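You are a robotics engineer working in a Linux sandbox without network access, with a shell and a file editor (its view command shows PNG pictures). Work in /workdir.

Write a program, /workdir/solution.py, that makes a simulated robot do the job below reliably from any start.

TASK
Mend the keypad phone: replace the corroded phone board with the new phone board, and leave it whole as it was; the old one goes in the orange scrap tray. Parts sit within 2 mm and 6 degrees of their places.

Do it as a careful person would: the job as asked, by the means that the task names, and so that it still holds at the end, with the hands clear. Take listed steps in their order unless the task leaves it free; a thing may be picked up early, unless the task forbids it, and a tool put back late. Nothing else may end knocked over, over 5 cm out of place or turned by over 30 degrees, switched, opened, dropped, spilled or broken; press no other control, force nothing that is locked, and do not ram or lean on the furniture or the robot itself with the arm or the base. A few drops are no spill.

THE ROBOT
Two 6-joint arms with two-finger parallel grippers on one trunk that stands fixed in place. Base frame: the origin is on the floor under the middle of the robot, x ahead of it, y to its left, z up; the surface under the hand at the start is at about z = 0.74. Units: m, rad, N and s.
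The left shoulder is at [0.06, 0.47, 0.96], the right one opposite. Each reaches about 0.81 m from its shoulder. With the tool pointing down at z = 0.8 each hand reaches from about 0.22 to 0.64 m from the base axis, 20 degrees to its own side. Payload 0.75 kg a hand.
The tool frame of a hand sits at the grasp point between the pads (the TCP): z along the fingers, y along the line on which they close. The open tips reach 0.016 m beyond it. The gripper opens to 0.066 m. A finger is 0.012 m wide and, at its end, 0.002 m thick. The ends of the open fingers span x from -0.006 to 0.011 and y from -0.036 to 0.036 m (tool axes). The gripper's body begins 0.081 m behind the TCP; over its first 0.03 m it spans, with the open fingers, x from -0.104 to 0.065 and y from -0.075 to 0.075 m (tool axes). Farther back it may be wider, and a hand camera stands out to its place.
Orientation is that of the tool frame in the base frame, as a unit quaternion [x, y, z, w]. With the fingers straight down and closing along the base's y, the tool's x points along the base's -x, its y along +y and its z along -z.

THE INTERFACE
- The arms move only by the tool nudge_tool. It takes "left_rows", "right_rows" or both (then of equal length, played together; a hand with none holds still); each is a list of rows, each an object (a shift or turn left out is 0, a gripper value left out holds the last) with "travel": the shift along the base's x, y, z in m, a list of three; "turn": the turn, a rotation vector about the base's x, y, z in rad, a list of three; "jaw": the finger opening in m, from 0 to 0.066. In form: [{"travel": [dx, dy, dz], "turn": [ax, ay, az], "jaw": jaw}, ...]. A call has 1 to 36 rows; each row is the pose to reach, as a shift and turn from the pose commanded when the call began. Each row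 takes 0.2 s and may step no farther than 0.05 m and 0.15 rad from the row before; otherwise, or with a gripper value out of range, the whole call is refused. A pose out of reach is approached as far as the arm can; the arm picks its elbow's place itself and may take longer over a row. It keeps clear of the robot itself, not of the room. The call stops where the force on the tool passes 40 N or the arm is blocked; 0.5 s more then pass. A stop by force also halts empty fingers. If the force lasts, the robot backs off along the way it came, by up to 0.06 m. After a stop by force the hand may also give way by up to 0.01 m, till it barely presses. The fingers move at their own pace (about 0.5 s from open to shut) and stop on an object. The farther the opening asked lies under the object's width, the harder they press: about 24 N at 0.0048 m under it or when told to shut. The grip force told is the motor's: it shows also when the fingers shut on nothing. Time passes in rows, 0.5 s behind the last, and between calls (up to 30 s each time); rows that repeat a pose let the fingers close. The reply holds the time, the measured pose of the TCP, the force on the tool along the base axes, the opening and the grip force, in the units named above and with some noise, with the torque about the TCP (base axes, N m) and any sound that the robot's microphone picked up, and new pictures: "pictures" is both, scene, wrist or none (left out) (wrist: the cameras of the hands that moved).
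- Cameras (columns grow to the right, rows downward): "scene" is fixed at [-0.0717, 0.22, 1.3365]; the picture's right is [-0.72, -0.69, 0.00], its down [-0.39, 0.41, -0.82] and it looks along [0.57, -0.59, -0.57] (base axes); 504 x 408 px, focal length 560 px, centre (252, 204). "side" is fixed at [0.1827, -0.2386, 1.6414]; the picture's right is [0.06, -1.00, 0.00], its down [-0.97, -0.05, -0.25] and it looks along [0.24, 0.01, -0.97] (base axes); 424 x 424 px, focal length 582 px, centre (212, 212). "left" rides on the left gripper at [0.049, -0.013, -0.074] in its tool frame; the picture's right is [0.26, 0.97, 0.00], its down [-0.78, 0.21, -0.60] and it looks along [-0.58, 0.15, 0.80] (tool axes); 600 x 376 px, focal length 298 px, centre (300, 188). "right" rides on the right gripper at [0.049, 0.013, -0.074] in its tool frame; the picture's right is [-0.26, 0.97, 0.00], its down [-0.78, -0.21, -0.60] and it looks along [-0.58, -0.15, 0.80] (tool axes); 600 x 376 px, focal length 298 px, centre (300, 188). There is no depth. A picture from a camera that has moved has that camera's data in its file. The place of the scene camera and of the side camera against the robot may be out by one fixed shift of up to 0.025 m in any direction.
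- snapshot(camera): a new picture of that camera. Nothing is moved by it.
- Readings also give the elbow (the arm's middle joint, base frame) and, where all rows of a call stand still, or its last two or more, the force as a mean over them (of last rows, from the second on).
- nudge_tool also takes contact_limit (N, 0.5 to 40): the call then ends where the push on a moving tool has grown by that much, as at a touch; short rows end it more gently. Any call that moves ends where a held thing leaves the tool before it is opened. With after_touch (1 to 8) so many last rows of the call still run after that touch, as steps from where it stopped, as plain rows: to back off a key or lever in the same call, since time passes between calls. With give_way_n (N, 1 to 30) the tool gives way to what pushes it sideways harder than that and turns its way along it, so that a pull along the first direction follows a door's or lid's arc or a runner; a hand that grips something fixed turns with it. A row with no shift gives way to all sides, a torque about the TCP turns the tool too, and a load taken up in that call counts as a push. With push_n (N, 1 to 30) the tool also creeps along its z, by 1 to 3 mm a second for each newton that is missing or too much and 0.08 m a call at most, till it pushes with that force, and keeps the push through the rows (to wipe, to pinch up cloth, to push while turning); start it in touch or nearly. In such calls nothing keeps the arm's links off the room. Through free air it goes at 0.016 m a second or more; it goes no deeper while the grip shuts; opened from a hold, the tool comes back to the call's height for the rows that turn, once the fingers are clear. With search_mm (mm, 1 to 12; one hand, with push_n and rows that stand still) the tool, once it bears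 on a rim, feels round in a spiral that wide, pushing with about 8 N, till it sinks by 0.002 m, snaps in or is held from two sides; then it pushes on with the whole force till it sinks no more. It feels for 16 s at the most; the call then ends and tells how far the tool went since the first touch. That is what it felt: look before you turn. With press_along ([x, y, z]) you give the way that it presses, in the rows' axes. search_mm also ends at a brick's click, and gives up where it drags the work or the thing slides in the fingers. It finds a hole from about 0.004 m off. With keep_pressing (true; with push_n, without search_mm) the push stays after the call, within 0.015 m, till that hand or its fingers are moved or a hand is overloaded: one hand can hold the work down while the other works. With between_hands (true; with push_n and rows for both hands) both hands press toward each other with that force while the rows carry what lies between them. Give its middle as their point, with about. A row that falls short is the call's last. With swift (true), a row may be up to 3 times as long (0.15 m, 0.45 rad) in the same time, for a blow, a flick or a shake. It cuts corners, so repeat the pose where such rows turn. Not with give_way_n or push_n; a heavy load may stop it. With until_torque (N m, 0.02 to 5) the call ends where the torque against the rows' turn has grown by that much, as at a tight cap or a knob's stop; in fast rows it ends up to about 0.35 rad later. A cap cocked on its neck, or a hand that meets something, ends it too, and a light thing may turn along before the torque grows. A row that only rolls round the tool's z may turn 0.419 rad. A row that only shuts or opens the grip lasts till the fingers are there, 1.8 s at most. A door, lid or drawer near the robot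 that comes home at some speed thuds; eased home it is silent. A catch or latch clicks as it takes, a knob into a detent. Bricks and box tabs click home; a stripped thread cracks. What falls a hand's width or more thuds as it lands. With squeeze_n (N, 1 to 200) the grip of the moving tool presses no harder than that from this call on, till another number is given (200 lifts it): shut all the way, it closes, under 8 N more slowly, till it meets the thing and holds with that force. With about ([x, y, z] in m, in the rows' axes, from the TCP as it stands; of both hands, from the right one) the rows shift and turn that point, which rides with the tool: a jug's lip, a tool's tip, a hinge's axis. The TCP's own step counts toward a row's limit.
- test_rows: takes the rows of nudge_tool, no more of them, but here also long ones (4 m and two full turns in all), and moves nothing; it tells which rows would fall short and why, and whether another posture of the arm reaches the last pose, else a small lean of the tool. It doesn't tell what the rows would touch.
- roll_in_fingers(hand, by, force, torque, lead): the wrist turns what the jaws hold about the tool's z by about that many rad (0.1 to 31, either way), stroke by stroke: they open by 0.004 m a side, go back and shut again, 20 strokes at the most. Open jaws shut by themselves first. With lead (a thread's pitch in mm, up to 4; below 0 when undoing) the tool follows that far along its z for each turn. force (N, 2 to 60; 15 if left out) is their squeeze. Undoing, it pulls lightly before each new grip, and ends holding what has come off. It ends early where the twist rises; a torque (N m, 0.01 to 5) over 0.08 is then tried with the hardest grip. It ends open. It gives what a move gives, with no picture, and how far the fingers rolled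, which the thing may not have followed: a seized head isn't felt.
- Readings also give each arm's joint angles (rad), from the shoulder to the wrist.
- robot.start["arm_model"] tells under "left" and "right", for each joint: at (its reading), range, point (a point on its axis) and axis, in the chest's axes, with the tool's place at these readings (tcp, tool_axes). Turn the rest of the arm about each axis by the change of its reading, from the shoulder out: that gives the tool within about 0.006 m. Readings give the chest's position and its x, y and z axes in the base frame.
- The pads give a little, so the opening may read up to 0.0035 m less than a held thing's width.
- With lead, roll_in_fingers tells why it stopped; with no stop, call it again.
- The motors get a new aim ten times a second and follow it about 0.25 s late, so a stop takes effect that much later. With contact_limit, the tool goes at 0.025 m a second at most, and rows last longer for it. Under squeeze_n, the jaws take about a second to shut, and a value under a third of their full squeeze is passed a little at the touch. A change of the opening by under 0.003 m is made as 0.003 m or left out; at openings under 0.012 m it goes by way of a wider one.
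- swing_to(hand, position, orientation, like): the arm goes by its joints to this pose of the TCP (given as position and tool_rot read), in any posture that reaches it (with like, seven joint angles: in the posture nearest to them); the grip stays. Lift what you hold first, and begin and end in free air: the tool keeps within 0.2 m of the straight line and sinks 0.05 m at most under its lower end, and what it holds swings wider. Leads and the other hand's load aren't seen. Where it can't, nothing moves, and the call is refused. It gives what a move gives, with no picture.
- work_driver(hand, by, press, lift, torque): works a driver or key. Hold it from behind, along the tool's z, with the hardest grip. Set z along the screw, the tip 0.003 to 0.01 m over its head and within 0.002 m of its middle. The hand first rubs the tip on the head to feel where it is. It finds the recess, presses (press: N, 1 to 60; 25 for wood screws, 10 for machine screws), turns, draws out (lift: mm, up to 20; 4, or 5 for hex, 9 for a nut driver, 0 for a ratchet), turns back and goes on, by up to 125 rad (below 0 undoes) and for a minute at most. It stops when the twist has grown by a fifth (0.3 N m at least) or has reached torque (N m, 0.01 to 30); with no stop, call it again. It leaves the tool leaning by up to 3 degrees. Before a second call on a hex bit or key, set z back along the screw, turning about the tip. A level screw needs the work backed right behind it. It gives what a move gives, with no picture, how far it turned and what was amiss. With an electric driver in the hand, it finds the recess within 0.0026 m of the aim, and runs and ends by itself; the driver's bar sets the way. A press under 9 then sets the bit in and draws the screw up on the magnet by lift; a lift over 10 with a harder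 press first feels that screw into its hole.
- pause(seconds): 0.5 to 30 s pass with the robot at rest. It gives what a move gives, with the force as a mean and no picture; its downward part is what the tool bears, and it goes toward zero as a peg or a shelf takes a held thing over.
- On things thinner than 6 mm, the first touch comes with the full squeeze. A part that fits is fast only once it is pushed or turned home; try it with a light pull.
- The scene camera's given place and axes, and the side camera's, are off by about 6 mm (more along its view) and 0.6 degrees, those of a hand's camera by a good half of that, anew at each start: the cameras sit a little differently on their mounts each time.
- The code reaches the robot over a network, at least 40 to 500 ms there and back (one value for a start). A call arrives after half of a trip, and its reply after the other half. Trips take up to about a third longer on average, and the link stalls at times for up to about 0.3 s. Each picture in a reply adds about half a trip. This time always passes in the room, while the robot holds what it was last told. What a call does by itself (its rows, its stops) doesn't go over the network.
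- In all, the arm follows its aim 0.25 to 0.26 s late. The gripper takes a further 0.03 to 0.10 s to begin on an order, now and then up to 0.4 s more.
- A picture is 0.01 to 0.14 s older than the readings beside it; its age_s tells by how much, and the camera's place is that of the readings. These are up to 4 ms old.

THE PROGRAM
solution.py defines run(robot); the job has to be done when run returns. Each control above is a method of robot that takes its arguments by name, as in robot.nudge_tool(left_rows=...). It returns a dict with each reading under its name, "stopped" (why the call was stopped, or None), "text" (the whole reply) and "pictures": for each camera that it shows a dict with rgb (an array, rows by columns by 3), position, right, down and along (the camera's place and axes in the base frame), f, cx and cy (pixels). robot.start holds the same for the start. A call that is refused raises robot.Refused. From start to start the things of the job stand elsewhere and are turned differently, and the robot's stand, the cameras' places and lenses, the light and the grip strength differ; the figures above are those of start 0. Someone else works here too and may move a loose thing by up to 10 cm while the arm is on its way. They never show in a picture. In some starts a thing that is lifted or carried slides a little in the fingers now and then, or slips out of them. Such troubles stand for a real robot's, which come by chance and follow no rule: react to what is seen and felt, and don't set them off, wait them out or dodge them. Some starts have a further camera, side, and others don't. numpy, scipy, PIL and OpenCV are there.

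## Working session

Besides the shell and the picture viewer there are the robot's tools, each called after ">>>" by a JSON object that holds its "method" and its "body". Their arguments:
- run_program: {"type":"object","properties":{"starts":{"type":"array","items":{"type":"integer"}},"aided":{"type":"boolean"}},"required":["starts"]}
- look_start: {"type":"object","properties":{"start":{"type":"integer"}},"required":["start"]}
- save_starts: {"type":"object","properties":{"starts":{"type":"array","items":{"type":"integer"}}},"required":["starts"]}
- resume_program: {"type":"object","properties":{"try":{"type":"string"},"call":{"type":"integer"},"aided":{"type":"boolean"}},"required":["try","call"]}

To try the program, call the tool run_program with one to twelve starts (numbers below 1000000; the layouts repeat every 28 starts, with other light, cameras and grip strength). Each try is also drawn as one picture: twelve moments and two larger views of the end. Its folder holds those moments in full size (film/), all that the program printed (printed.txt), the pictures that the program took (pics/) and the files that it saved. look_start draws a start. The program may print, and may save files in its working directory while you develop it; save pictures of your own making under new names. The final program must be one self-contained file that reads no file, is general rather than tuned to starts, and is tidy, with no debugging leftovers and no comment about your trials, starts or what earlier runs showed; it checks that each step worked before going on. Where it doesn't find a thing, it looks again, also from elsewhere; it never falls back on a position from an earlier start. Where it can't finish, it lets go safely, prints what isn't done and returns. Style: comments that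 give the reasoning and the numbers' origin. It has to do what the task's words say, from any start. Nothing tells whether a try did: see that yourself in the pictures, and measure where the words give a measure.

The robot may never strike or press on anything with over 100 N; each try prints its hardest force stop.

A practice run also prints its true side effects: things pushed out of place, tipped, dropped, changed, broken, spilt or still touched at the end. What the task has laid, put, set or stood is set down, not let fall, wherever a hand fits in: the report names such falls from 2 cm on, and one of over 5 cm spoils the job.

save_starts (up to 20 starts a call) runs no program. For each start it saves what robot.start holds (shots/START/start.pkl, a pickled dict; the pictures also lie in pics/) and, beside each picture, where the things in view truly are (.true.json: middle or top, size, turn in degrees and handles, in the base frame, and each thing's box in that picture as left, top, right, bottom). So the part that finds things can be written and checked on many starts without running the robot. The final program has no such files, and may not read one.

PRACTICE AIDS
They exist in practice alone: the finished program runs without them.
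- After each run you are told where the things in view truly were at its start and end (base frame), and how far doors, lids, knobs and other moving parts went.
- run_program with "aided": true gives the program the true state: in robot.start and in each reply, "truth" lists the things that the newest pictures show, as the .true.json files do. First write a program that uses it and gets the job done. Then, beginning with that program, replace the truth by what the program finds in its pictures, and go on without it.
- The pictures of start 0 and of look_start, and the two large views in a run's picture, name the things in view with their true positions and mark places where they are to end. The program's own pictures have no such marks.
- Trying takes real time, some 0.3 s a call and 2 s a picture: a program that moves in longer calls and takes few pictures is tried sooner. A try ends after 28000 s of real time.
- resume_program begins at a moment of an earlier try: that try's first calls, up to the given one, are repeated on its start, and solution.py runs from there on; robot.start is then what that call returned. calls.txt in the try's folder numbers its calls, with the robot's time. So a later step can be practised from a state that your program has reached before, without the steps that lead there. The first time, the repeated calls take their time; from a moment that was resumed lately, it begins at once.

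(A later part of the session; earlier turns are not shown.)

```bash
cd /workdir; cat src/models.py src/bench.py
```

```text
# ---------------------------------------------------------------- the things
# All measures are in mm and are taken from wrist pictures of each thing from
# several sides. The parts are drawn where they sit in the phone: x from the
# middle of the back shell toward the earpiece, z from the table.

# The wrist camera in the hand frame, from the robot's description. Its true
# place is measured from the fingers' outlines before the job begins.
HAND_CAM = pose((-0.04516, 0.01296, 0.0906), (2.0492, 1.5777, 0.5222))
# The corners of the underside of the gripper's body, from the robot's description.
BODY = np.array([(x, y, 97) for x in (-62, 108) for y in (-75, 75)]) * MM


def finger_edges(opening):
    """The end and the two slanting outlines of each finger, in the hand frame."""
    edges = []
    for side in (1, -1):
        y = side * opening / MM / 2
        far, up_far = np.array([4.75, y, 0]), np.array([3.43, side * 0.91, 10])
        near, up_near = np.array([-5.07, y + side * 2.07, 0]), np.array([-2.1, side * 4.1, 10])
        edges += [slanted((-3.75, y, 0), (3.75, y, 0), (0, -side, -1), DARK, 10),
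                  slanted(far + 0.1 * up_far, far + 2 * up_far, (1, 0, -0.3), DARK, 20),
                  slanted(near + 0.1 * up_near, near + 2 * up_near, (-1, 0, -0.3), DARK, 20)]
    return np.vstack(edges)


def finger_corners(opening, side):
    """Points whose hull covers one finger in the wrist picture."""
    y = opening / MM / 2
    corners = [(-4.75, y, 0), (4.75, y, 0), (-5.07, y + 2.1, 0), (4.75, y + 2.1, 0),
               (-16.6, y + 24.6, 55), (23.6, y + 5, 55), (-16.6, y + 3, 55),
               (23.6, y + 60, 55), (-16.6, y + 60, 62)]
    return np.array(corners) * (MM, side * MM, MM)


def finger_points(opening):
    """Points all around the lowest 36 mm of both fingers, whose backs slope by 0.41."""
    return np.array([(x * (6 + 0.3 * z), side * (opening / MM / 2 + back * (2.1 + 0.41 * z)), z)
                     for z in range(0, 37, 3) for x in (-1, 0, 1) for back in (0, 1) for side in (1, -1)]) * MM


COVER_WINDOWS = [(7.41, 40.7, 16.25), (-51.32, -10.32, 18.43)]  # from x, to x, half width


def cover_edges():
    """The red outline and the two windows."""
    edges = [box(-59.46, 59.46, -25.82, 25.82, 45.75, RED, ONLY_FAR, corner=9)]
    for x0, x1, y in COVER_WINDOWS:
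        edges.append(box(x0, x1, -y, y, 46.6, RED, ONLY_FAR, corner=1.5, hole=True))
    return np.vstack(edges)


def keypad_edges():
    """Call keys, ring key, key block, mat, the twelve keys and the two pin holes."""
    top = 46.6
    edges = [box(4.2, 6.25, 7.85, 13.85, top, GREEN, step=0.8, corner=0.5),
             box(4.2, 6.25, -13.85, -7.85, top, RED, step=0.8, corner=0.5),
             box(3.07, 13.1, -4.68, 4.68, top, LIGHT, corner=2.7, step=1),
             box(-23.1, 15.4, -17.25, 17.25, 46.1, DARK, 5.1, corner=3),
             box(-25.8, 25.8, -21.46, 21.46, 41.0, EITHER, ONLY_FAR, corner=4, step=2.5)]
    for x in -1.37 - 5.72 * np.arange(4):
        for y in (-10.64, 0, 10.64):
            edges.append(box(x - 2.43, x + 2.43, y - 4.71, y + 4.71, top, LIGHT, corner=1.5, step=3))
    edges += [ring(22.5, y, 1.86, 41.0, EITHER) for y in (-18, 18)]
    return moved(np.vstack(edges), at_mm(-27))


def screen_edges():
    """White frame, black glass, and the orange strip that tells which end is which."""
    edges = [box(-21, 21, -19, 19, 44.4, LIGHT, ONLY_FAR, corner=1.5),
             box(-15.8, 19.33, -17.3, 17.3, 44.4, DARK, corner=1),
             box(-20.76, -16.6, -11.85, 11.85, 44.4, ORANGE, step=1, sides="NRL")]
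    return moved(np.vstack(edges), at_mm(21.8))


def earpiece_edges():
    """Only the dark grille counts: the frame mirrors what is around it."""
    return moved(box(-2.26, 2.26, -5.8, 5.8, 44.6, BLACK, corner=0.38, step=0.6), at_mm(49.9))


def board_edges(clean):
    """Outline, pin holes, the guides of the screen and, if clean, the key contacts."""
    top, metal = 39.0, tuple(-c for c in PURPLE)
    outline = box(-54.15, 55.8, -21.5, 21.5, top, PURPLE, 2, corner=5, step=2, sides="NRL")
    edges = [line((55.8, y), (55.8, y + 9), top, PURPLE, 2) for y in (-17, 8)]
    for x in (4.8, 40.2):
        outline = outline[abs(outline[:, 0] / MM - x) > 4.5]
        edges += [line((x - 2.5 * side, 19.45 * side), (x + 2.5 * side, 19.45 * side), top, metal)
                  for side in (1, -1)]
    edges += [box(x, x + 2.2, -10.9, 10.9, 41, metal, 2, sides="NF") for x in (-1.65, 43.35)]
    edges += [ring(-4.5, y, 1.83, top, PURPLE, count=8, hole=True) for y in (-18, 18)]
    if clean:
        contacts = [(-49.05 + 7.65 * k, y) for k in range(4) for y in (-12.4, 0, 12.4)]
        contacts += [(x, y) for x in (-18.75, -12.3) for y in (-14.45, 14.45)] + [(-15.55, 0)]
        edges += [ring(x, y, 3.02, top, GOLD, count=8) for x, y in contacts]
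    return np.vstack([outline, *edges])


def shell_edges():
    """The back shell with its three gold contacts, and the holder's jaws and plate."""
    edges = [box(-59, 59, -25.57, 25.57, 33.04, DARK, ONLY_FAR, corner=10, step=2, sides="RL"),
             box(-69.83, -60, -14.9, 14.9, 31.68, DARK, ONLY_FAR, corner=1, sides="NRL"),
             box(60, 69.83, -14.9, 14.9, 31.68, DARK, ONLY_FAR, corner=1, sides="FRL"),
             box(-83.25, 83.25, -47.29, 47.29, 11.74, EITHER, ONLY_FAR, corner=8, step=2, sides="RL")]
    for y in (-43, 33):
        edges.append(box(-83.25, 83.25, y, y + 10, 11.74, EITHER, ONLY_FAR, 0, 1, sides="NF"))
    for y in (2.96, 7.44, 11.92):
        edges.append(box(-16.03, -11.89, y - 1.05, y + 1.05, 37.38, (0.5, 0.5, 0), 0, 0.5, 1))
    for quadrant in range(4):
        angle = (np.linspace(15, 75, 4) + 90 * quadrant) * DEG
        out = np.c_[np.cos(angle), np.sin(angle)]
        edges.append(edge_rows(np.sign(out) * (51.35, 17.83) + 7.73 * out, out, 32.87, DARK, ONLY_FAR))
    return np.vstack(edges)


def rest_edges(colour, half):
    """A strip of 30 wide with two rails whose tops are lighter than their sides."""
    edges = [box(1.15 - half, half - 1.15, -14.62, 14.62, 6.5, colour, 6.5, corner=4, step=step, sides=sides)
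             for sides, step in (("RL", 5), ("NF", 1))]
    for y in (-11.84, 7.11):
        edges.append(box(3 - half, half - 3, y, y + 4.73, 12, LIGHT, corner=1, step=5, sides="RL"))
    return np.vstack(edges)


def tray_edges():
    """The orange rim."""
    return box(-75, 75, -37.5, 37.5, 21.5, ORANGE, 18.2, corner=9, step=1.5)


def block(x0, x1, y, z0, z1):
    """The corners of a block that reaches from -y to y; mm in, m out."""
    return np.array([(x, side * y, z) for x in (x0, x1) for side in (1, -1) for z in (z0, z1)]) * MM


def outside(corners, points):
    """How far the nearest of some points lies outside a block; below 0 if it is inside."""
    return np.maximum(corners.min(0) - points, points - corners.max(0)).max(-1).min()


def patch(x0, x1, y, z):
    """A grid of points on a level face, for sampling its colour."""
    return np.array([(x, w, z) for x in np.linspace(x0, x1, 20) for w in np.linspace(-y, y, 10)]) * MM


def colourless(rgb):
    """The green and the blue rest have the grey one's shape, but over twice this chroma."""
    return np.median(np.ptp(rgb, axis=1) / rgb.max(1).clip(1)) < 0.25


def orange(rgb):
    """Even with a board in it, over a third of the tray's floor shows."""
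    return np.mean((rgb[:, 2] < 0.6 * rgb[:, 0]) & (rgb[:, 1] > 1.15 * rgb[:, 2])) > 0.25


def corroded(rgb):
    """Corrosion is pale green and brown; a sound board is purple, with more blue than green."""
    return np.mean(rgb[:, 1] > rgb[:, 2] + 3) > 0.15


def framed(rgb):
    """Half of the points lie on the earpiece's frame, which is 2 to 6 times as light as its grille."""
    dark, light = np.percentile(rgb.mean(1), (25, 62))
    return light > 1.75 * dark and colourless(rgb[rgb.mean(1) >= light])


def plain(rgb):
    """The backs of the parts are of one light grey."""
    low, high = np.percentile(rgb.mean(1), (10, 90))
    return colourless(rgb) and low > max(0.65 * high, 60)


class Thing:
    """Something to be seen. Its own frame lies at origin in the frame it is drawn in.

    tint: points and a test of their colours, for things that share their shape.
    """

    def __init__(self, name, edges, extent, origin=(0, 0, 0), tint=None):
        self.name = name
        self.seat = at_mm(*origin)
        self.edges = moved(edges, inv(self.seat))
        self.corners = carry(inv(self.seat), block(*extent))
        self.solids = [self.corners]
        self.bottom, self.top = self.corners[:, 2].min(), self.corners[:, 2].max()
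        self.small = bool(np.ptp(self.corners, axis=0).max() < 20 * MM)
        self.tint = tint and (carry(inv(self.seat), tint[0]), tint[1])
        self.pose = None
        self.least_share = 0.66  # a right fit agrees in 0.8 to 1 of its points, a wrong one in under 0.6
        self.least_hits = 0  # how many points have to agree in a wide search
        self.bloom = 0.001  # see View.fit
        self.load = {}  # the parts that lie on it, lowest first, and where


# The hold of a board by the two bars that guide the screen.
BY_BARS = (26.45, 0, 2.5, 90, 47)


class Part(Thing):
    """A part of the phone. Its own frame lies at grip, where the finger ends take it.

    holds: the usual grip, then others for where a fall has left no room for it. Each is
    a shift along x, y and z (mm), the jaws' turn (degrees) and the width that they meet (mm).
    squeeze: how hard the jaws hold (N).
    guides: how far above its seat the part meets its pins, tabs or rim (mm).
    proud: how high its highest corner may read over its seat (mm). Seated parts
    read up to 1 mm, the cover 1.9; caught on a guide they read 0.6 more at least.
    slack: how much lower the finger ends may reach before they land on something (mm).
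    facing: the hand's turn against the part. With half a turn, the 0.104 m of
    the gripper's body point to the robot, clear of the leaflet behind the work.
    """

    def __init__(self, name, edges, extent, grip, holds, squeeze, guides=0, proud=0, slack=0, facing=0, tint=None):
        super().__init__(name, edges, extent, grip, tint)
        self.guides, self.proud, self.slack = np.array([guides, proud, slack]) * MM
        self.holds, self.squeeze, self.facing = holds, squeeze, facing
        self.least_hits = min(0.45 * len(self.edges), 110)
        self.windows = []
        self.tumbled = []  # the same part as it looks when it lies on another face
        self.forget_holds()

    def use_hold(self, number, facing=None):
        """Grip it by this hold from now on. The spare holds are for tight places, so the jaws open less."""
        self.hold_number, self.chosen_facing = number, facing
        *shift, turn, width = self.holds[number]
        self.hold, self.width = at_mm(*shift, turn * DEG), width * MM
        self.by_bars = self.holds[number] is BY_BARS
        self.opening = self.width + (6 if number else 9) * MM

    def forget_holds(self):
        """The part lies anew, so no hold has failed yet."""
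        self.failed_holds = []
        self.use_hold(0)


def blank(name, length, width, height):
    """A part that lies with a blank face up. Each side of the face gets 20 points, so they count alike."""
    x, y = length / 2 - 0.2, width / 2 - 0.2
    corner = 0.2 * min(x, y)
    edges = [box(-x, x, -y, y, height, EITHER, corner=corner, step=(half - corner) / 10, sides=sides)
             for half, sides in ((y, "NF"), (x, "RL"))]
    holds = [(0, 0, 0, 0, width)] + [(0, side * (width / 2 - 8), 0, 90, length) for side in (0, 1, -1)]
    part = Part(name, np.vstack(edges), (-length / 2, length / 2, width / 2, 0, height), (0, 0, 2.8), holds, 10,
                tint=(patch(-0.7 * x, 0.7 * x, 0.7 * y, height), plain))
    part.least_share = 0.9 if part.small else 0.8
    part.least_hits = 55  # two sides, or 40 points, are found at any corner
    part.bloom = 0.5  # its bevel of 0.4 mm shows as part of the face or not, as the light falls
    return part


def make_parts():
    """The old board, the new board, the screen, the earpiece, the keypad and the cover."""
    boards = [Part(name, board_edges(clean), (-54.3, 55.7, 21.5, 36, 41), grip=(-4.5, 0, 36.5),
                   holds=[(0, 0, 0, 0, 43), BY_BARS, (-38, 0, 0, 0, 43), (48, 0, 0, 0, 43)],
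                   squeeze=24, guides=4.5, proud=1.7, slack=2,
                   facing=math.pi, tint=(patch(6, 38, 14, 39), lambda rgb, clean=clean: corroded(rgb) != clean))
              for name, clean in (("old board", False), ("new board", True))]
    screen = Part("screen", screen_edges(), (0.8, 42.8, 19, 39, 44.4), grip=(21.8, 0, 40.6),
                  holds=[(0, 0, 0, 0, 38)] + [(0, y, 0, 90, 42) for y in (0, 11, -11)],
                  squeeze=15, guides=1.5, proud=1.2, slack=2.1,
                  facing=math.pi, tint=(patch(2, 4.3, 10, 44.4), orange))
    screen.least_share = 0.6  # the lamp's glare on the glass hides up to a quarter of the points
    screen.tumbled = [blank("overturned screen", 42, 38, 5.4)]
    frame = box(46.9, 52.9, -6.6, 6.6, 44.6, LIGHT, corner=0, step=0.19)[:, PLACE]
    earpiece = Part("earpiece", earpiece_edges(), (45.9, 53.9, 8, 39, 44.6), grip=(50.7, 0, 41.8),
                    holds=[(0, 0, 0, 0, 16)] + [(-0.8, y, 0, 90, 8) for y in (0, 6, -6)],
                    squeeze=10, guides=2, proud=1.2, slack=1.6,
                    facing=math.pi, tint=(np.r_[frame, patch(48.5, 51.3, 5, 44.6)], framed))
    earpiece.least_share = 0.88  # many dark stripes have three of the grille's sides, 0.875 of its points
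    earpiece.bloom = 0.5  # its frame shines more or less, and eats into the grille
    earpiece.tumbled = [blank("overturned earpiece", 8, 16, 5.6), blank("tipped earpiece", 5, 16, 8),
                        blank("standing earpiece", 5, 8, 16)]
    keypad = Part("keypad", keypad_edges(), (-52.8, -1.2, 21.5, 39, 46.6), grip=(-29, 0, 42.9),
                  holds=[(0, 0, 0, 0, 34.8)] + [(-1.85, y, 0, 90, 38.5) for y in (0, 9, -9)],
                  squeeze=15, guides=3, proud=1.4, slack=1.6)
    keypad.tumbled = [blank("overturned keypad", 51.6, 43, 7.6)]
    # The cover's second hold is by the bridge between its windows.
    cover = Part("front cover", cover_edges(), (-59.5, 59.5, 25.9, 34.2, 46.6), grip=(0, 0, 39.5),
                 holds=[(0, 0, 0, 0, 51.8), (-1.45, 0, 4, 90, 17.7), (-38, 0, 0, 0, 51.8), (38, 0, 0, 0, 51.8)],
                 squeeze=24, guides=3, proud=2.3, slack=4)
    cover.windows = [carry(inv(cover.seat), block(*window, 44.6, 46.6)) for window in COVER_WINDOWS]
    return *boards, screen, earpiece, keypad, cover


# ---------------------------------------------------------------- seeing
TABLE = 0.74  # about; the phone's holder shows its true height
# From near by, a height that is 10 mm off changes the scale by a tenth, so a search tries three (mm).
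LIFTS = (0, 8, -8)


def uncovered(edges, eye, blocks):
    """The model points that none of these upright blocks hides from the eye."""
    sight = eye - edges[:, PLACE]
    keep = np.ones(len(edges), bool)
    for corners in blocks:
        low, high = corners.min(0), corners.max(0)
        for z in (low[2], high[2]):
            rise = (z - edges[:, 2]).clip(0)[:, None]
            crossing = edges[:, :2] + sight[:, :2] * rise / sight[:, 2:]
            inside = np.all((crossing > low[:2] - 0.5 * MM) & (crossing < high[:2] + 0.5 * MM), 1)
            keep &= ~(inside & (edges[:, 2] < high[2] - 0.1 * MM))
    return edges[keep]


class Eyes:
    """Measures the things with the wrist camera.

    The readings are off by some mm and degrees, but steadily so around any one
    posture. So each thing is measured anew, against the hand, before it is used.
    """

    def __init__(self, robot):
        self.robot, self.arm = robot, Arm(robot)
        self.hand_cam = HAND_CAM
        self.gain = None
        self.view = None
        self.held, self.hand_part = None, None
        self.stray = None  # a part that has fallen or was moved, until it is put down again

    def camera(self):
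        """The wrist camera's pose in the base frame."""
        return self.arm.hand() @ self.hand_cam

    def look(self):
        """A new picture, with the fingers and their load masked and the table's grey made 140."""
        self.view = view = View(self.robot.snapshot(camera="right")["pictures"]["right"])
        for side in (1, -1):
            corners = finger_corners(self.arm.width(), side)
            view.hidden |= view.outline(carry(inv(self.hand_cam), corners))
        if self.gain is None:
            self.gain = 140 / np.median(view.rgb[view.hidden == 0], axis=0)
        view.rgb *= self.gain
        if self.held:
            self.check_hold()

    def measure_mount(self):
        """Fit the outlines of the fingers, which tell the camera's place on the hand.

        That is up to 10 mm off, and edges on the bench run close by the fingers', so the fit begins at 27 places.
        """
        bare = copy.copy(self.view)
        bare.hidden = np.zeros_like(bare.hidden)
        edges = finger_edges(self.arm.width())
        fits = [bare.fit(edges, inv(HAND_CAM) @ at_mm(*shift), spread(3, 3.5, 0.25, 0.25), (16, 10, 6, 3, 2, 2))
                for shift in itertools.product((0, -6, 6), repeat=3)]
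        return max(fits, key=lambda fit: fit.hits)

    def accepts(self, thing, fit, span):
        """A wide search meets more chance likenesses, so it asks for more.

        Less is asked of a fallen part, which may be partly hidden; of the earpiece only where its place is known.
        """
        lenient = (span <= 3 * MM and not self.stray) if thing.small else thing is self.stray
        if fit.hits < 25 or fit.share < thing.least_share * (0.75 if lenient else 1):
            return False
        if span > 0.05 and (fit.share < 0.76 or fit.hits < thing.least_hits):
            return False
        if not thing.tint or span < (0.025 if isinstance(thing, Part) else 0.01):
            return True
        points, test = thing.tint
        pixels = self.view.project(carry(fit.pose, points))
        pixels = pixels[self.view.shows(pixels)]
        return test(self.view.sample(pixels[None])[0]) if len(pixels) > 40 else not isinstance(thing, Part)

    def match(self, thing, edges, guess, doubt, span=0.0, turn=0.0):
        """The best fit of a model near a guess, or within span and turn of it, if any."""
        view, cam_guess = self.view, inv(self.camera()) @ guess
        if thing.small:
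            # It does not show its tilt, and its size gives its height only to about 5 mm.
            height = 20 * MM if doubt[2] > 5 * MM else 0.05 * MM
            doubt = np.r_[doubt[:2], height, 0.1 * DEG, 0.1 * DEG, doubt[5]]
        # A far reach may catch a glint beside a small thing's edge, so that gets a short one too.
        fits = [view.fit(edges, cam_guess, doubt, reaches, thing.bloom)
                for reaches in [(6, 4, 3, 2, 2)] + [(3, 2, 2)] * thing.small]
        if span:
            cell = max(1.5 * np.linalg.norm(cam_guess[:3, 3]) / view.f, span / 130)
            for lift in LIFTS if 10 * MM < span < 50 * MM and doubt[2] >= 3 * MM and not thing.small else (0,):
                starts = view.search(edges, cam_guess @ at_mm(z=lift), span, turn, cell, 4 + 4 * thing.small)
                fits += [view.fit(edges, start, doubt, bloom=thing.bloom) for start in starts]
        fits = [fit for fit in fits if self.accepts(thing, fit, span)]
        # A blank face's edges may be lighter or darker, so grain passes for them unless their contrast counts.
        blank = np.all(edges[:, COLOUR] == EITHER)
        return max(fits, key=lambda fit: fit.strength if blank else fit.hits * fit.share, default=None)

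    def edges_of(self, thing, without=()):
        """What shows of a thing and of the parts on it; those named in without only hide."""
        eye = (inv(thing.pose) @ self.camera())[:3, 3]
        layers = [(thing, np.eye(4)), *thing.load.items()]
        blocks = [carry(spot, layer.corners) for layer, spot in layers]
        return np.vstack([uncovered(moved(layer.edges, spot), eye, blocks[k + 1:])
                          for k, (layer, spot) in enumerate(layers) if layer not in without])

    def measure(self, thing, doubt, span=0.0, turn=0.0, without=()):
        """Update a thing's pose from the newest picture; tells whether it was seen."""
        fit = self.match(thing, self.edges_of(thing, without), thing.pose, doubt, span, turn)
        if fit:
            thing.pose = self.camera() @ fit.pose
        return fit is not None

    def level_by(self, thing):
        """What stands level shows how the hand truly leans."""
        seen = inv(self.camera()) @ thing.pose
        self.arm.correct(np.cross(thing.pose[:3, 2], (0, 0, 1)))
        thing.pose = self.camera() @ seen

    def grips(self, part):
        """The pads give by about 0.8 mm; on anything else the jaws stop farther off."""
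        return -2.5 * MM < self.arm.width() - part.width < 1.2 * MM

    def check_hold(self):
        """Measure how the held part lies in the fingers, and mask it in the view."""
        part, view = self.held, self.view
        if not self.grips(part):
            raise Mishap(f"the {part.name} is not between the fingers")
        guess = self.arm.hand() @ self.hand_part
        fit = self.match(part, part.edges, guess, spread(1, 0.5, 1, 1))
        if not fit or fit.share < 0.8:
            # It may have slid. Glare costs points too, so another pose has to be clearly better.
            other = self.match(part, part.edges, guess, spread(3, 3, 6, 3), 15 * MM, 6 * DEG)
            if other and (not fit or other.hits > 1.12 * fit.hits):
                fit = other
        if fit:
            self.hand_part = self.hand_cam @ fit.pose
        elif part.hold_number == 0:  # in the other holds the fingers may hide too much of it
            raise Mishap(f"the {part.name} is not seen in the fingers")
        part.pose, cam_part = self.arm.hand() @ self.hand_part, inv(self.hand_cam) @ self.hand_part
        mask = view.outline(carry(cam_part, part.corners), margin=2)
        for window in part.windows:
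            upper, lower = (view.outline(carry(cam_part, window[k::2]), 0) for k in (0, 1))
            mask &= 1 - cv2.erode(upper & lower, np.ones((5, 5)))
        view.hidden |= mask
```

```bash
cd /workdir; sed -n 1,430p src/job.py
```

```text
# ---------------------------------------------------------------- the job
# Heights over the table for crossing it. The phone, the tallest thing, stands
# 46.6 mm high, and the arm strays up to 4 mm from a path.
CARRY, EMPTY, SEEK, SURVEY = 54 * MM, 70 * MM, 130 * MM, 190 * MM
# How well a pose is known before it is measured: fallen, last seen from elsewhere, just seen.
LOOSE, ROUGH, FINE = spread(3, 6, 8, 3), spread(3, 3, 1.5, 2), spread(2, 1, 0.3, 2)
# From these places of the hand the wrist camera sees the whole of the bench.
OUTLOOKS = ((0.37, -0.15), (0.37, -0.33), (0.37, -0.1), (0.37, -0.42), (0.41, -0.24), (0.33, -0.2), (0.41, -0.02))
# From these shifts of the hand (mm) it sees what lies within 0.12 m.
AROUND = ((0, 0), (-40, 70), (-40, -70), (-100, 0), (60, 0), (-100, 90), (-100, -90), (50, 90), (50, -90))
# A fallen part may lie on the table, on a rest or the holder's plate, or on the board in the phone.
LEVELS = (0, 12 * MM, 39 * MM)


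def upright(a):
    """The level pose with the same origin and yaw."""
    return pose(a[:3, 3], (0, 0, yaw_of(a)))


class Job(Eyes):
    """The steps of the repair, and the knowledge of what lies where."""

    def __init__(self, robot):
        super().__init__(robot)
        self.old, self.new, self.screen, self.earpiece, self.keypad, self.cover = make_parts()
        self.on_board = (self.screen, self.earpiece, self.keypad)
        self.phone = Thing("phone", shell_edges(), (-84, 84, 48, 0, 37))
        self.phone.solids = [block(-83.3, 83.3, 47.3, 0, 11.7), block(-59.5, 59.5, 25.6, 0, 35),  # plate, shell
                             block(-69.8, 69.8, 14.9, 0, 32), block(-88, 0, 4.5, 0, 25)]  # jaws, screw
        self.phone.load = {part: part.seat for part in (self.old, *self.on_board, self.cover)}
        self.green = Thing("green rest", rest_edges(GREEN, 100), (-100, 100, 15, 0, 12))
        self.grey = Thing("grey rest", rest_edges(DARK, 100), (-100, 100, 15, 0, 12),
                          tint=(patch(-95, 95, 11, 10), colourless))
        self.blue = Thing("blue rest", rest_edges(BLUE, 62), (-62, 62, 15, 0, 12))
        self.tray = Thing("scrap tray", tray_edges(), (-75, 75, 37.5, 0, 22), tint=(patch(-68, 68, 33, 4), orange))
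        self.table = TABLE
        self.leaflet = math.inf  # the x of its foot
        self.removed, self.fitted = [], []
        self.inspected = None  # the hand's facing from which the phone was last measured
        self.snapped = False
        self.swapped = 0  # how often the boards have changed their order
        self.overview = None  # the hand's reading and its picture from before the earpiece is taken

    # ---- getting about

    def room(self, hand):
        """How far the gripper's body and its load stay from the leaflet, which leans back by 23 degrees."""
        points = carry(hand, BODY)
        if self.held:
            points = np.r_[points, carry(hand @ self.hand_part, self.held.corners)]
        return np.min(self.leaflet + 0.42 * (points[:, 2] - self.table) - points[:, 0])

    def lowest(self, hand):
        """The height of the lowest corner of the held part, with the hand at this pose."""
        return carry(hand @ self.hand_part, self.held.corners)[:, 2].min()

    def travel(self, goal, height=EMPTY, jaw=None):
        """Go up, then across to over the goal, so that nothing is swept aside."""
        arm = self.arm
        goal = arm.within_reach(raised(goal, self.table + height - goal[2, 3]))
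        if self.held:
            goal = raised(goal, self.table + CARRY - self.lowest(goal))
        goal = arm.within_reach(shifted(goal, (min(self.room(goal), 0), 0, 0)))
        roll = arm.solve(goal)[ROLL]
        rise = goal[2, 3] - arm.hand()[2, 3]
        if self.held:
            rise = max(rise, self.table + CARRY - self.lowest(arm.hand()))
        if rise > 3 * MM:
            arm.move(arm.within_reach(raised(arm.hand(), rise)), pace=0.01)
        if abs(roll - arm.aim[ROLL]) > 1.5:
            # The gripper's body sweeps a circle of 0.13 m, so roll well short of the leaflet.
            arm.move(shifted(arm.hand(), (min(self.leaflet - 0.14 - arm.hand()[0, 3], 0), 0, 0.01)))
            arm.roll_to(np.clip(roll, -2.9, 2.9))
        if rise < -20 * MM:
            arm.move(arm.within_reach(raised(goal, 20 * MM)))
        arm.move(goal, jaw=jaw)

    def clear_left_arm(self):
        """The left hand begins over the bench; it goes up and to its own side."""
        shift = np.array([0.28, 0.22, 1.0]) - self.robot.start["left_position"]
        rows = [{"travel": (shift * k / 10).tolist()} for k in range(1, 11)]
        self.robot.nudge_tool(left_rows=rows, pictures="none")

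    def look_from(self, x, y):
        """Take a picture from high over this place."""
        self.arm.move(self.arm.within_reach(pose((x, y, TABLE + SURVEY))), jaw=OPEN)
        self.look()

    def scan_for(self, thing, height=0.0):
        """Search the newest picture, from high over the table, for a thing that lies along x."""
        thing.pose = pose((0.46, self.arm.hand()[1, 3], self.table + height))
        return self.measure(thing, spread(3, 6, 2, 2), 0.16, 25 * DEG)

    def calibrate(self):
        """Measure the camera's place on the hand, and the hand's true attitude.

        If the hand is turned about z against its reading, the phone seems to
        shift across the way that the hand goes between two pictures.
        """
        mounts, last = [], None
        for place in OUTLOOKS:
            self.look_from(*place)
            mounts.append(self.measure_mount())
            mount = max(mounts, key=lambda fit: fit.hits)
            self.hand_cam = inv(mount.pose)
            # One finger alone gives half of the points.
            if mount.share < 0.75 or not self.scan_for(self.phone):
                continue
            self.level_by_phone()
            now = np.array([complex(*a[:2, 3]) for a in (self.arm.hand(), self.phone.pose)])
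            if last is not None:
                went, seemed = now - last
                ratio = went / (went - seemed)
                if abs(went) > 0.08 and abs(abs(ratio) - 1) < 0.04:
                    self.arm.correct((0, 0, np.angle(ratio)))
                    return
            last = now
        raise Mishap("the fingers and the phone are not both found")

    def survey(self):
        """Find the phone, the new board (on rails 12 mm high), the two rests and the tray."""
        missing = {self.phone: 0, self.new: 12 * MM - self.new.bottom, self.grey: 0, self.green: 0, self.tray: 0}
        for place in (None, *OUTLOOKS[2:]):
            if place:
                self.look_from(*place)
            for thing, height in list(missing.items()):
                if self.scan_for(thing, height):
                    thing.pose = upright(thing.pose)
                    del missing[thing]
            if not missing:
                # The leaflet's foot stands 0.102 to 0.125 m behind the middle of the phone.
                self.leaflet = self.phone.pose[0, 3] + 0.102
                self.blue.pose = self.new.pose @ at_mm(4.5, 0, self.new.bottom / MM - 12)
                return
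        raise Mishap("not found: " + ", ".join(thing.name for thing in missing))

    def level_by_phone(self):
        """The holder stands flat on the table, so it gives the level and the table's height."""
        self.level_by(self.phone)
        self.table = self.phone.pose[2, 3]

    def spot(self, thing, doubt, span, turn):
        """Measure a thing. What lies on it may have been moved; in the phone it mostly has not."""
        if thing is self.phone and thing.load and self.measure(thing, doubt, span, turn):
            return True
        return self.measure(thing, doubt, span, turn, without=thing.load)

    def follow(self, form, doubt, span, turn):
        """Measure a thing again. On the holder the earpiece may lie in deep shade; there the phone leads to it."""
        phone = self.phone
        place = inv(phone.pose) @ form.pose
        shaded = form.small and self.stray and outside(phone.corners, place[:3, 3]) < 10 * MM
        if shaded and self.spot(phone, doubt, span, turn):
            form.pose = phone.pose @ place
            self.measure(form, FINE)
            return True
        return self.spot(form, doubt, span, turn)

    def visit(self, thing, stand):
        """Bring the hand to the place that stand gives in a thing's frame, and measure the thing.

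        Gives the thing or, if it has tumbled, the form in which it lies.
        """
        form = self.seek(thing) if thing is self.stray else thing
        if not isinstance(thing, Part):
            thing.pose = raised(thing.pose, self.table - thing.pose[2, 3])
        for _ in range(5):
            expected = form.pose
            self.travel(upright(expected) @ stand(form))
            self.look()
            if not self.follow(form, LOOSE if thing is self.stray else ROUGH, 15 * MM, 8 * DEG):
                form = self.seek(thing)
            elif np.linalg.norm(gap(expected, form.pose)[:2]) < 15 * MM:
                return form
        raise Mishap(f"the {thing.name} is not seen from near by")

    def seek(self, thing):
        """Find a thing that was moved or has fallen; gives the form in which it lies."""
        if not isinstance(thing, Part):
            return self.seek_around(thing, [([thing], 30 * DEG, AROUND)])
        self.stray = thing
        rounds = [([thing], 30 * DEG, AROUND[:3]), ([thing, *thing.tumbled * (not thing.small)], math.pi, AROUND)]
        form = thing.small and self.seek_by_change(thing) or self.seek_around(thing, rounds)
        self.choose_hold(form)
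        return form

    def guesses(self, form, last):
        """How a thing may lie: level, or if it is a flat part, on the holder's plate and against the shell."""
        for level in LEVELS if isinstance(form, Part) else (0,):
            yield raised(last, self.table + level - form.bottom - last[2, 3])
        if isinstance(form, Part) and not form.small:
            for side in (1, -1):
                yield upright(self.phone.pose) @ at_mm(0, 34 * side, 30) @ pose(turn=(-45 * DEG * side, 0, 0))

    def seek_around(self, thing, rounds):
        """Each round names the forms to look for, how far they may be turned, and from where to look."""
        last = upright(thing.pose)
        begin = pose(last[:3, 3], (0, 0, yaw_of(self.arm.hand())))
        for forms, turn, shifts in rounds:
            for shift in shifts:
                try:
                    self.travel(begin @ at_mm(*shift), SEEK, jaw=None if self.held else OPEN)
                except TooFar:
                    continue
                self.look()
                for form in forms:
                    for guess in self.guesses(form, last):
                        form.pose = guess
                        if not self.spot(form, LOOSE if isinstance(form, Part) else spread(3, 6, 2, 3), 0.12, turn):
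                            continue
                        # Keys, rails and the leaflet have stripes like the earpiece's grille; the table has none.
                        if not form.small or (form.pose[0, 3] < self.leaflet - 20 * MM and self.land(form) < 3 * MM):
                            return form
        thing.pose = last
        raise Mishap(f"the {thing.name} is not found")

    def overlook(self):
        """Take a picture of the bench around the phone, each time from the same place."""
        arm = self.arm
        self.travel(upright(self.phone.pose) @ at_mm(40, -20, yaw=math.pi), SURVEY, jaw=OPEN)
        if self.overview:
            arm.settle(shifted(arm.hand(), gap(arm.read(), self.overview[0])), xy=1.5 * MM, tries=5)
        self.look()
        return arm.read(), self.view

    def seek_by_change(self, part):
        """Tumbled, the earpiece looks like a dozen other small blocks; but it is where the bench has changed."""
        view, camera = self.overlook()[1], self.camera()
        # Its faces mirror the lamp or the gripper, so each place is viewed from two sides.
        for sight, aside in itertools.product(view.changes_since(self.overview[1]), (10, -30)):
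            sight = camera[:3, :3] @ sight / np.linalg.norm(sight)
            places = [pose(camera[:3, 3] + sight * (self.table + level + 3 * MM - camera[2, 3]) / sight[2])
                      for level in LEVELS]
            self.travel(places[1] @ at_mm(aside, yaw=math.pi), EMPTY + 10 * MM)
            self.look()
            for forms in ([part], part.tumbled):
                fits = [(fit.strength, form, self.camera() @ fit.pose) for form in forms for place in places
                        if (fit := self.match(form, form.edges, place, LOOSE, 25 * MM, math.pi / 2))]
                # Between the two postures the readings' errors change by up to 8 mm.
                fits = [entry for entry in fits
                        if np.linalg.norm(np.cross(entry[2][:3, 3] - camera[:3, 3], sight)) < 12 * MM]
                if fits:
                    _, form, form.pose = max(fits, key=lambda entry: entry[0])
                    self.land(form)
                    return form
        self.travel(upright(part.pose) @ at_mm(yaw=math.pi), SEEK)
        return None

    def land(self, form):
        """A small part lies on the first thing that the line of sight meets behind it; gives that thing's height."""
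        self.spot(self.phone, ROUGH, 10 * MM, 3 * DEG)
        eye, top = self.camera()[:3, 3], carry(form.pose, (0, 0, form.top))
        sight = (top - eye) / (top[2] - eye[2])
        level = next((z for z in np.arange(48, 0, -0.5) * MM
                      if self.clearance(eye + sight * (self.table + z - eye[2]), self.stray) < 0), 0)
        form.pose = shifted(form.pose, sight * (self.table + level + form.top - form.bottom - top[2]))
        return level

    # ---- taking and setting down

    def clearance(self, points, without):
        """How far some points stay from the things on the bench."""
        places = {self.earpiece: self.earpiece.pose, self.new: self.new.pose}
        for host in (self.phone, self.green, self.grey, self.blue, self.tray):
            places |= {host: host.pose} | {part: host.pose @ spot for part, spot in host.load.items()}
        return min(outside(corners, carry(inv(place), points))
                   for thing, place in places.items() if thing is not without for corners in thing.solids)

    def choose_hold(self, form):
        """Take the first hold and facing that leave the fingers room, and the camera a view of a small part.

        Each failure of a hold counts as 2 mm less room, and each step down the list of facings as 0.15 mm.
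        """
        # Its height against the things around it is known to 6 mm; but it has to lie on one of them.
        (x0, _, _), (x1, y, _) = form.corners.min(0) / MM + 2.5, form.corners.max(0) / MM - 2.5
        underside = carry(form.pose, patch(x0, x1, y, form.bottom / MM))
        lift = 0 if form.small else max(self.table - underside[:, 2].min(), -6 * MM)
        while not form.small and lift < 6 * MM and self.clearance(underside + (0, 0, lift), self.stray) < 0:
            lift += 1 * MM
        options = []
        for number in range(len(form.holds)):
            form.use_hold(number)
            for rank, facing in enumerate(self.facings(form)):
                points = carry(facing, finger_points(form.opening))
                if form.small:
                    points = np.r_[points, np.linspace((0, 0, form.top), (facing @ self.hand_cam)[:3, 3], 30)]
                room = self.clearance(carry(raised(form.pose, lift + 2 * MM), points), self.stray)
                merit = min(room / MM, 2.5) - 2 * form.failed_holds.count(number) - 0.15 * rank
                options.append((merit, number, facing))
        _, number, facing = max(options, key=lambda option: option[0], default=(0, 0, None))
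        form.use_hold(number, facing)

    def facings(self, part):
        """The hand's poses in a part's frame for gripping it, the best first.

        That is square to the part and the usual way round, if the hand then leans by 25
        degrees at most. Else it may pitch, which keeps the pads flat and lowers their corners.
        """
        facings = [part.hold @ at_mm(z=6 * math.sin(abs(pitch)), yaw=yaw) @ pose(turn=(0, pitch, 0))
                   for pitch in np.radians([0, 10, -10, 20, -20, 30, -30, 45, -45])
                   for yaw in (part.facing, part.facing + math.pi)]
        for facing in sorted(facings, key=lambda facing: -min((part.pose @ facing)[2, 2], math.cos(25 * DEG))):
            goal = part.pose @ facing
            clear = self.room(goal) > 0 and carry(goal, BODY)[:, 2].min() > self.table + 48 * MM
            if clear and self.arm.solve(raised(goal, 20 * MM)) is not None:
                yield facing

    def facing(self, part):
        """The hand's pose in a part's frame for the next grip."""
        if part.chosen_facing is not None:
            return part.chosen_facing
        for facing in self.facings(part):
            return facing
        raise Mishap(f"the {part.name} lies where the hand cannot take it")

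    def locate(self, part):
        """Bring the empty hand over a part, wherever it is now, and see that it lies face up."""
        phone = self.phone
        if part.small and not self.overview:
            self.overview = self.overlook()
        if part in phone.load:
            part.pose = phone.pose @ phone.load[part]
            self.visit(phone, lambda _: phone.load[part] @ self.facing(part))
            self.level_by_phone()
            part.pose = expected = phone.pose @ phone.load[part]
            # A dark gap 4 mm from the earpiece's seat looks like its grille, so the place has to agree too.
            if self.measure(part, FINE, 3 * MM, 5 * DEG) and np.linalg.norm(gap(expected, part.pose)[:2]) < 3 * MM:
                return
            del phone.load[part]
        for _ in range(5):
            form = self.visit(part, lambda form: upright(self.facing(form)))
            if form is part:
                return
            # It is turned over in the open place, so it has to be brought there first.
            x, y = carry(inv(phone.pose), form.pose[:3, 3])[:2] / MM
            if not (-170 < x < -135 and -80 < y < -20 and abs(form.pose[:3, 0] @ phone.pose[:3, 0]) < 0.2):
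                self.pick(form, self.facing(form))
                self.lay_open(form)
            part.pose = form.pose
            part.pose = self.turn_over(form)
        raise Mishap(f"the {part.name} cannot be turned face up")

    def sight(self, part, span=0.0, doubt=FINE):
        """Look at a part under the fingers; in the phone, the phone gives its height."""
        self.look()
        if part in self.phone.load:
            spot = inv(self.phone.pose) @ part.pose
            self.measure(self.phone, FINE)
            part.pose = self.phone.pose @ spot
        if not self.follow(part, doubt, span, 5 * DEG):
            raise Mishap(f"the {part.name} is not seen under the fingers")

    def feel_under(self, part):
        """A small part has its height felt: the open fingers sink past it, to what it lies on."""
        arm = self.arm
        arm.settle(shifted(arm.hand(), np.r_[-arm.arc()[:2] * (part.bottom - 4 * MM), 0]), xy=1 * MM, tries=3)
        arm.sink(3 * MM)
        self.lower(2.2, 18 * MM)
        floor = carry(arm.hand(), block(-6, 6, arm.width() / MM / 2, 0, 0))[:, 2].min()
        if self.stray and self.clearance(part.pose[:3, 3], self.stray) < 20 * MM:
            floor -= 2.3 * MM  # a finger may have met a rim, so the grip goes as low as it can
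        arm.move(raised(arm.hand(), 5 * MM), pace=0.003)
        part.pose = raised(part.pose, floor - part.bottom - part.pose[2, 3])
        self.sight(part, 6 * MM)

    def close_on(self, part, facing):
        """A board off its rest leaves the fingers no height to spare, so there they stop short and then land."""
        arm = self.arm
        lands = part in (self.old, self.new) and (part is self.stray or bool(part.pose[2, 3] < self.table + 6 * MM))
        facing = facing @ at_mm(z=1.4 * lands)
        for _ in range(5):
            arm.settle(part.pose @ facing, xy=0.6 * MM, z=0.35 * MM)
            arm.relax()
            self.sight(part)
            if np.all(abs(gap(arm.hand(), part.pose @ facing)[:3]) < (1.2 * MM, 0.7 * MM, 0.5 * MM)):
                break
        for move in (arm.sink, arm.deepen, arm.deepen, arm.deepen) * lands:
            if arm.bearing() < 2.2 and gap(part.pose @ facing, arm.hand())[2] > -1.4 * MM:
                move(1.2 * MM)
        # The bars are only 2 mm high, and a hard grip squeezes them out.
        arm.jaws(0, squeeze_n=7 if part.by_bars else part.squeeze)
        if not self.grips(part):
            raise Blocked(f"the fingers did not close on the {part.name}")
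        self.held, self.hand_part = part, inv(arm.hand()) @ part.pose

    def grip(self, part, facing):
        """Come down on a part that the hand is over, and close the fingers on it."""
        arm, hover = self.arm, part.top + 4 * MM
        turned = (inv(arm.hand()) @ part.pose @ facing)[1, 1] < 0.5
        if turned:
            self.travel(part.pose @ facing)
        if self.stray or turned:
            # Leaning rolls the forearm, which changes the readings' errors by up to 20 mm.
            arm.move(part.pose @ facing @ pose((0, 0, hover + 30 * MM)), jaw=part.opening, contact_limit=GUARD)
            self.sight(part, 24 * MM, LOOSE)
        arm.move(part.pose @ facing @ pose((0, 0, hover + 2 * MM)), jaw=part.opening, pace=0.01, contact_limit=GUARD)
        self.sight(part, 3 * MM, LOOSE if self.stray else FINE)
        arm.settle(part.pose @ facing @ pose((0, 0, hover)), xy=1 * MM)
        if part.small and part not in self.phone.load:
            self.feel_under(part)
        arm.move(part.pose @ facing @ at_mm(z=1.5 + 1.5 * part.by_bars), pace=0.003)
        self.close_on(part, facing)

    def pick(self, part, facing, squarely=False):
        """Grip a part and lift it off its guides. If the fingers find no room, the next try is with another hold."""
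        arm = self.arm
        try:
            self.grip(part, facing)
        except Blocked:
            if part not in self.phone.load:
                part.failed_holds.append(part.hold_number)
                self.stray = self.stray or part
            raise
        for _ in range(3 * squarely):
            # Met by one finger first, a part rocks on its rails; let go, it lies flat again.
            lying = part.pose
            self.look()
            if abs(turn_of(inv(lying) @ part.pose)[0]) < 1.3 * DEG:
                break
            part.pose, self.held = lying, None
            arm.jaws(part.width + 6 * MM)
            self.sight(part, 3 * MM)
            self.close_on(part, facing)
        self.draw_out(part)
        start = arm.hand()
        for height in (4 * MM, 8 * MM):
            arm.move(raised(start, height), pace=0.002)
        for host in (self.phone, self.green, self.grey):
```

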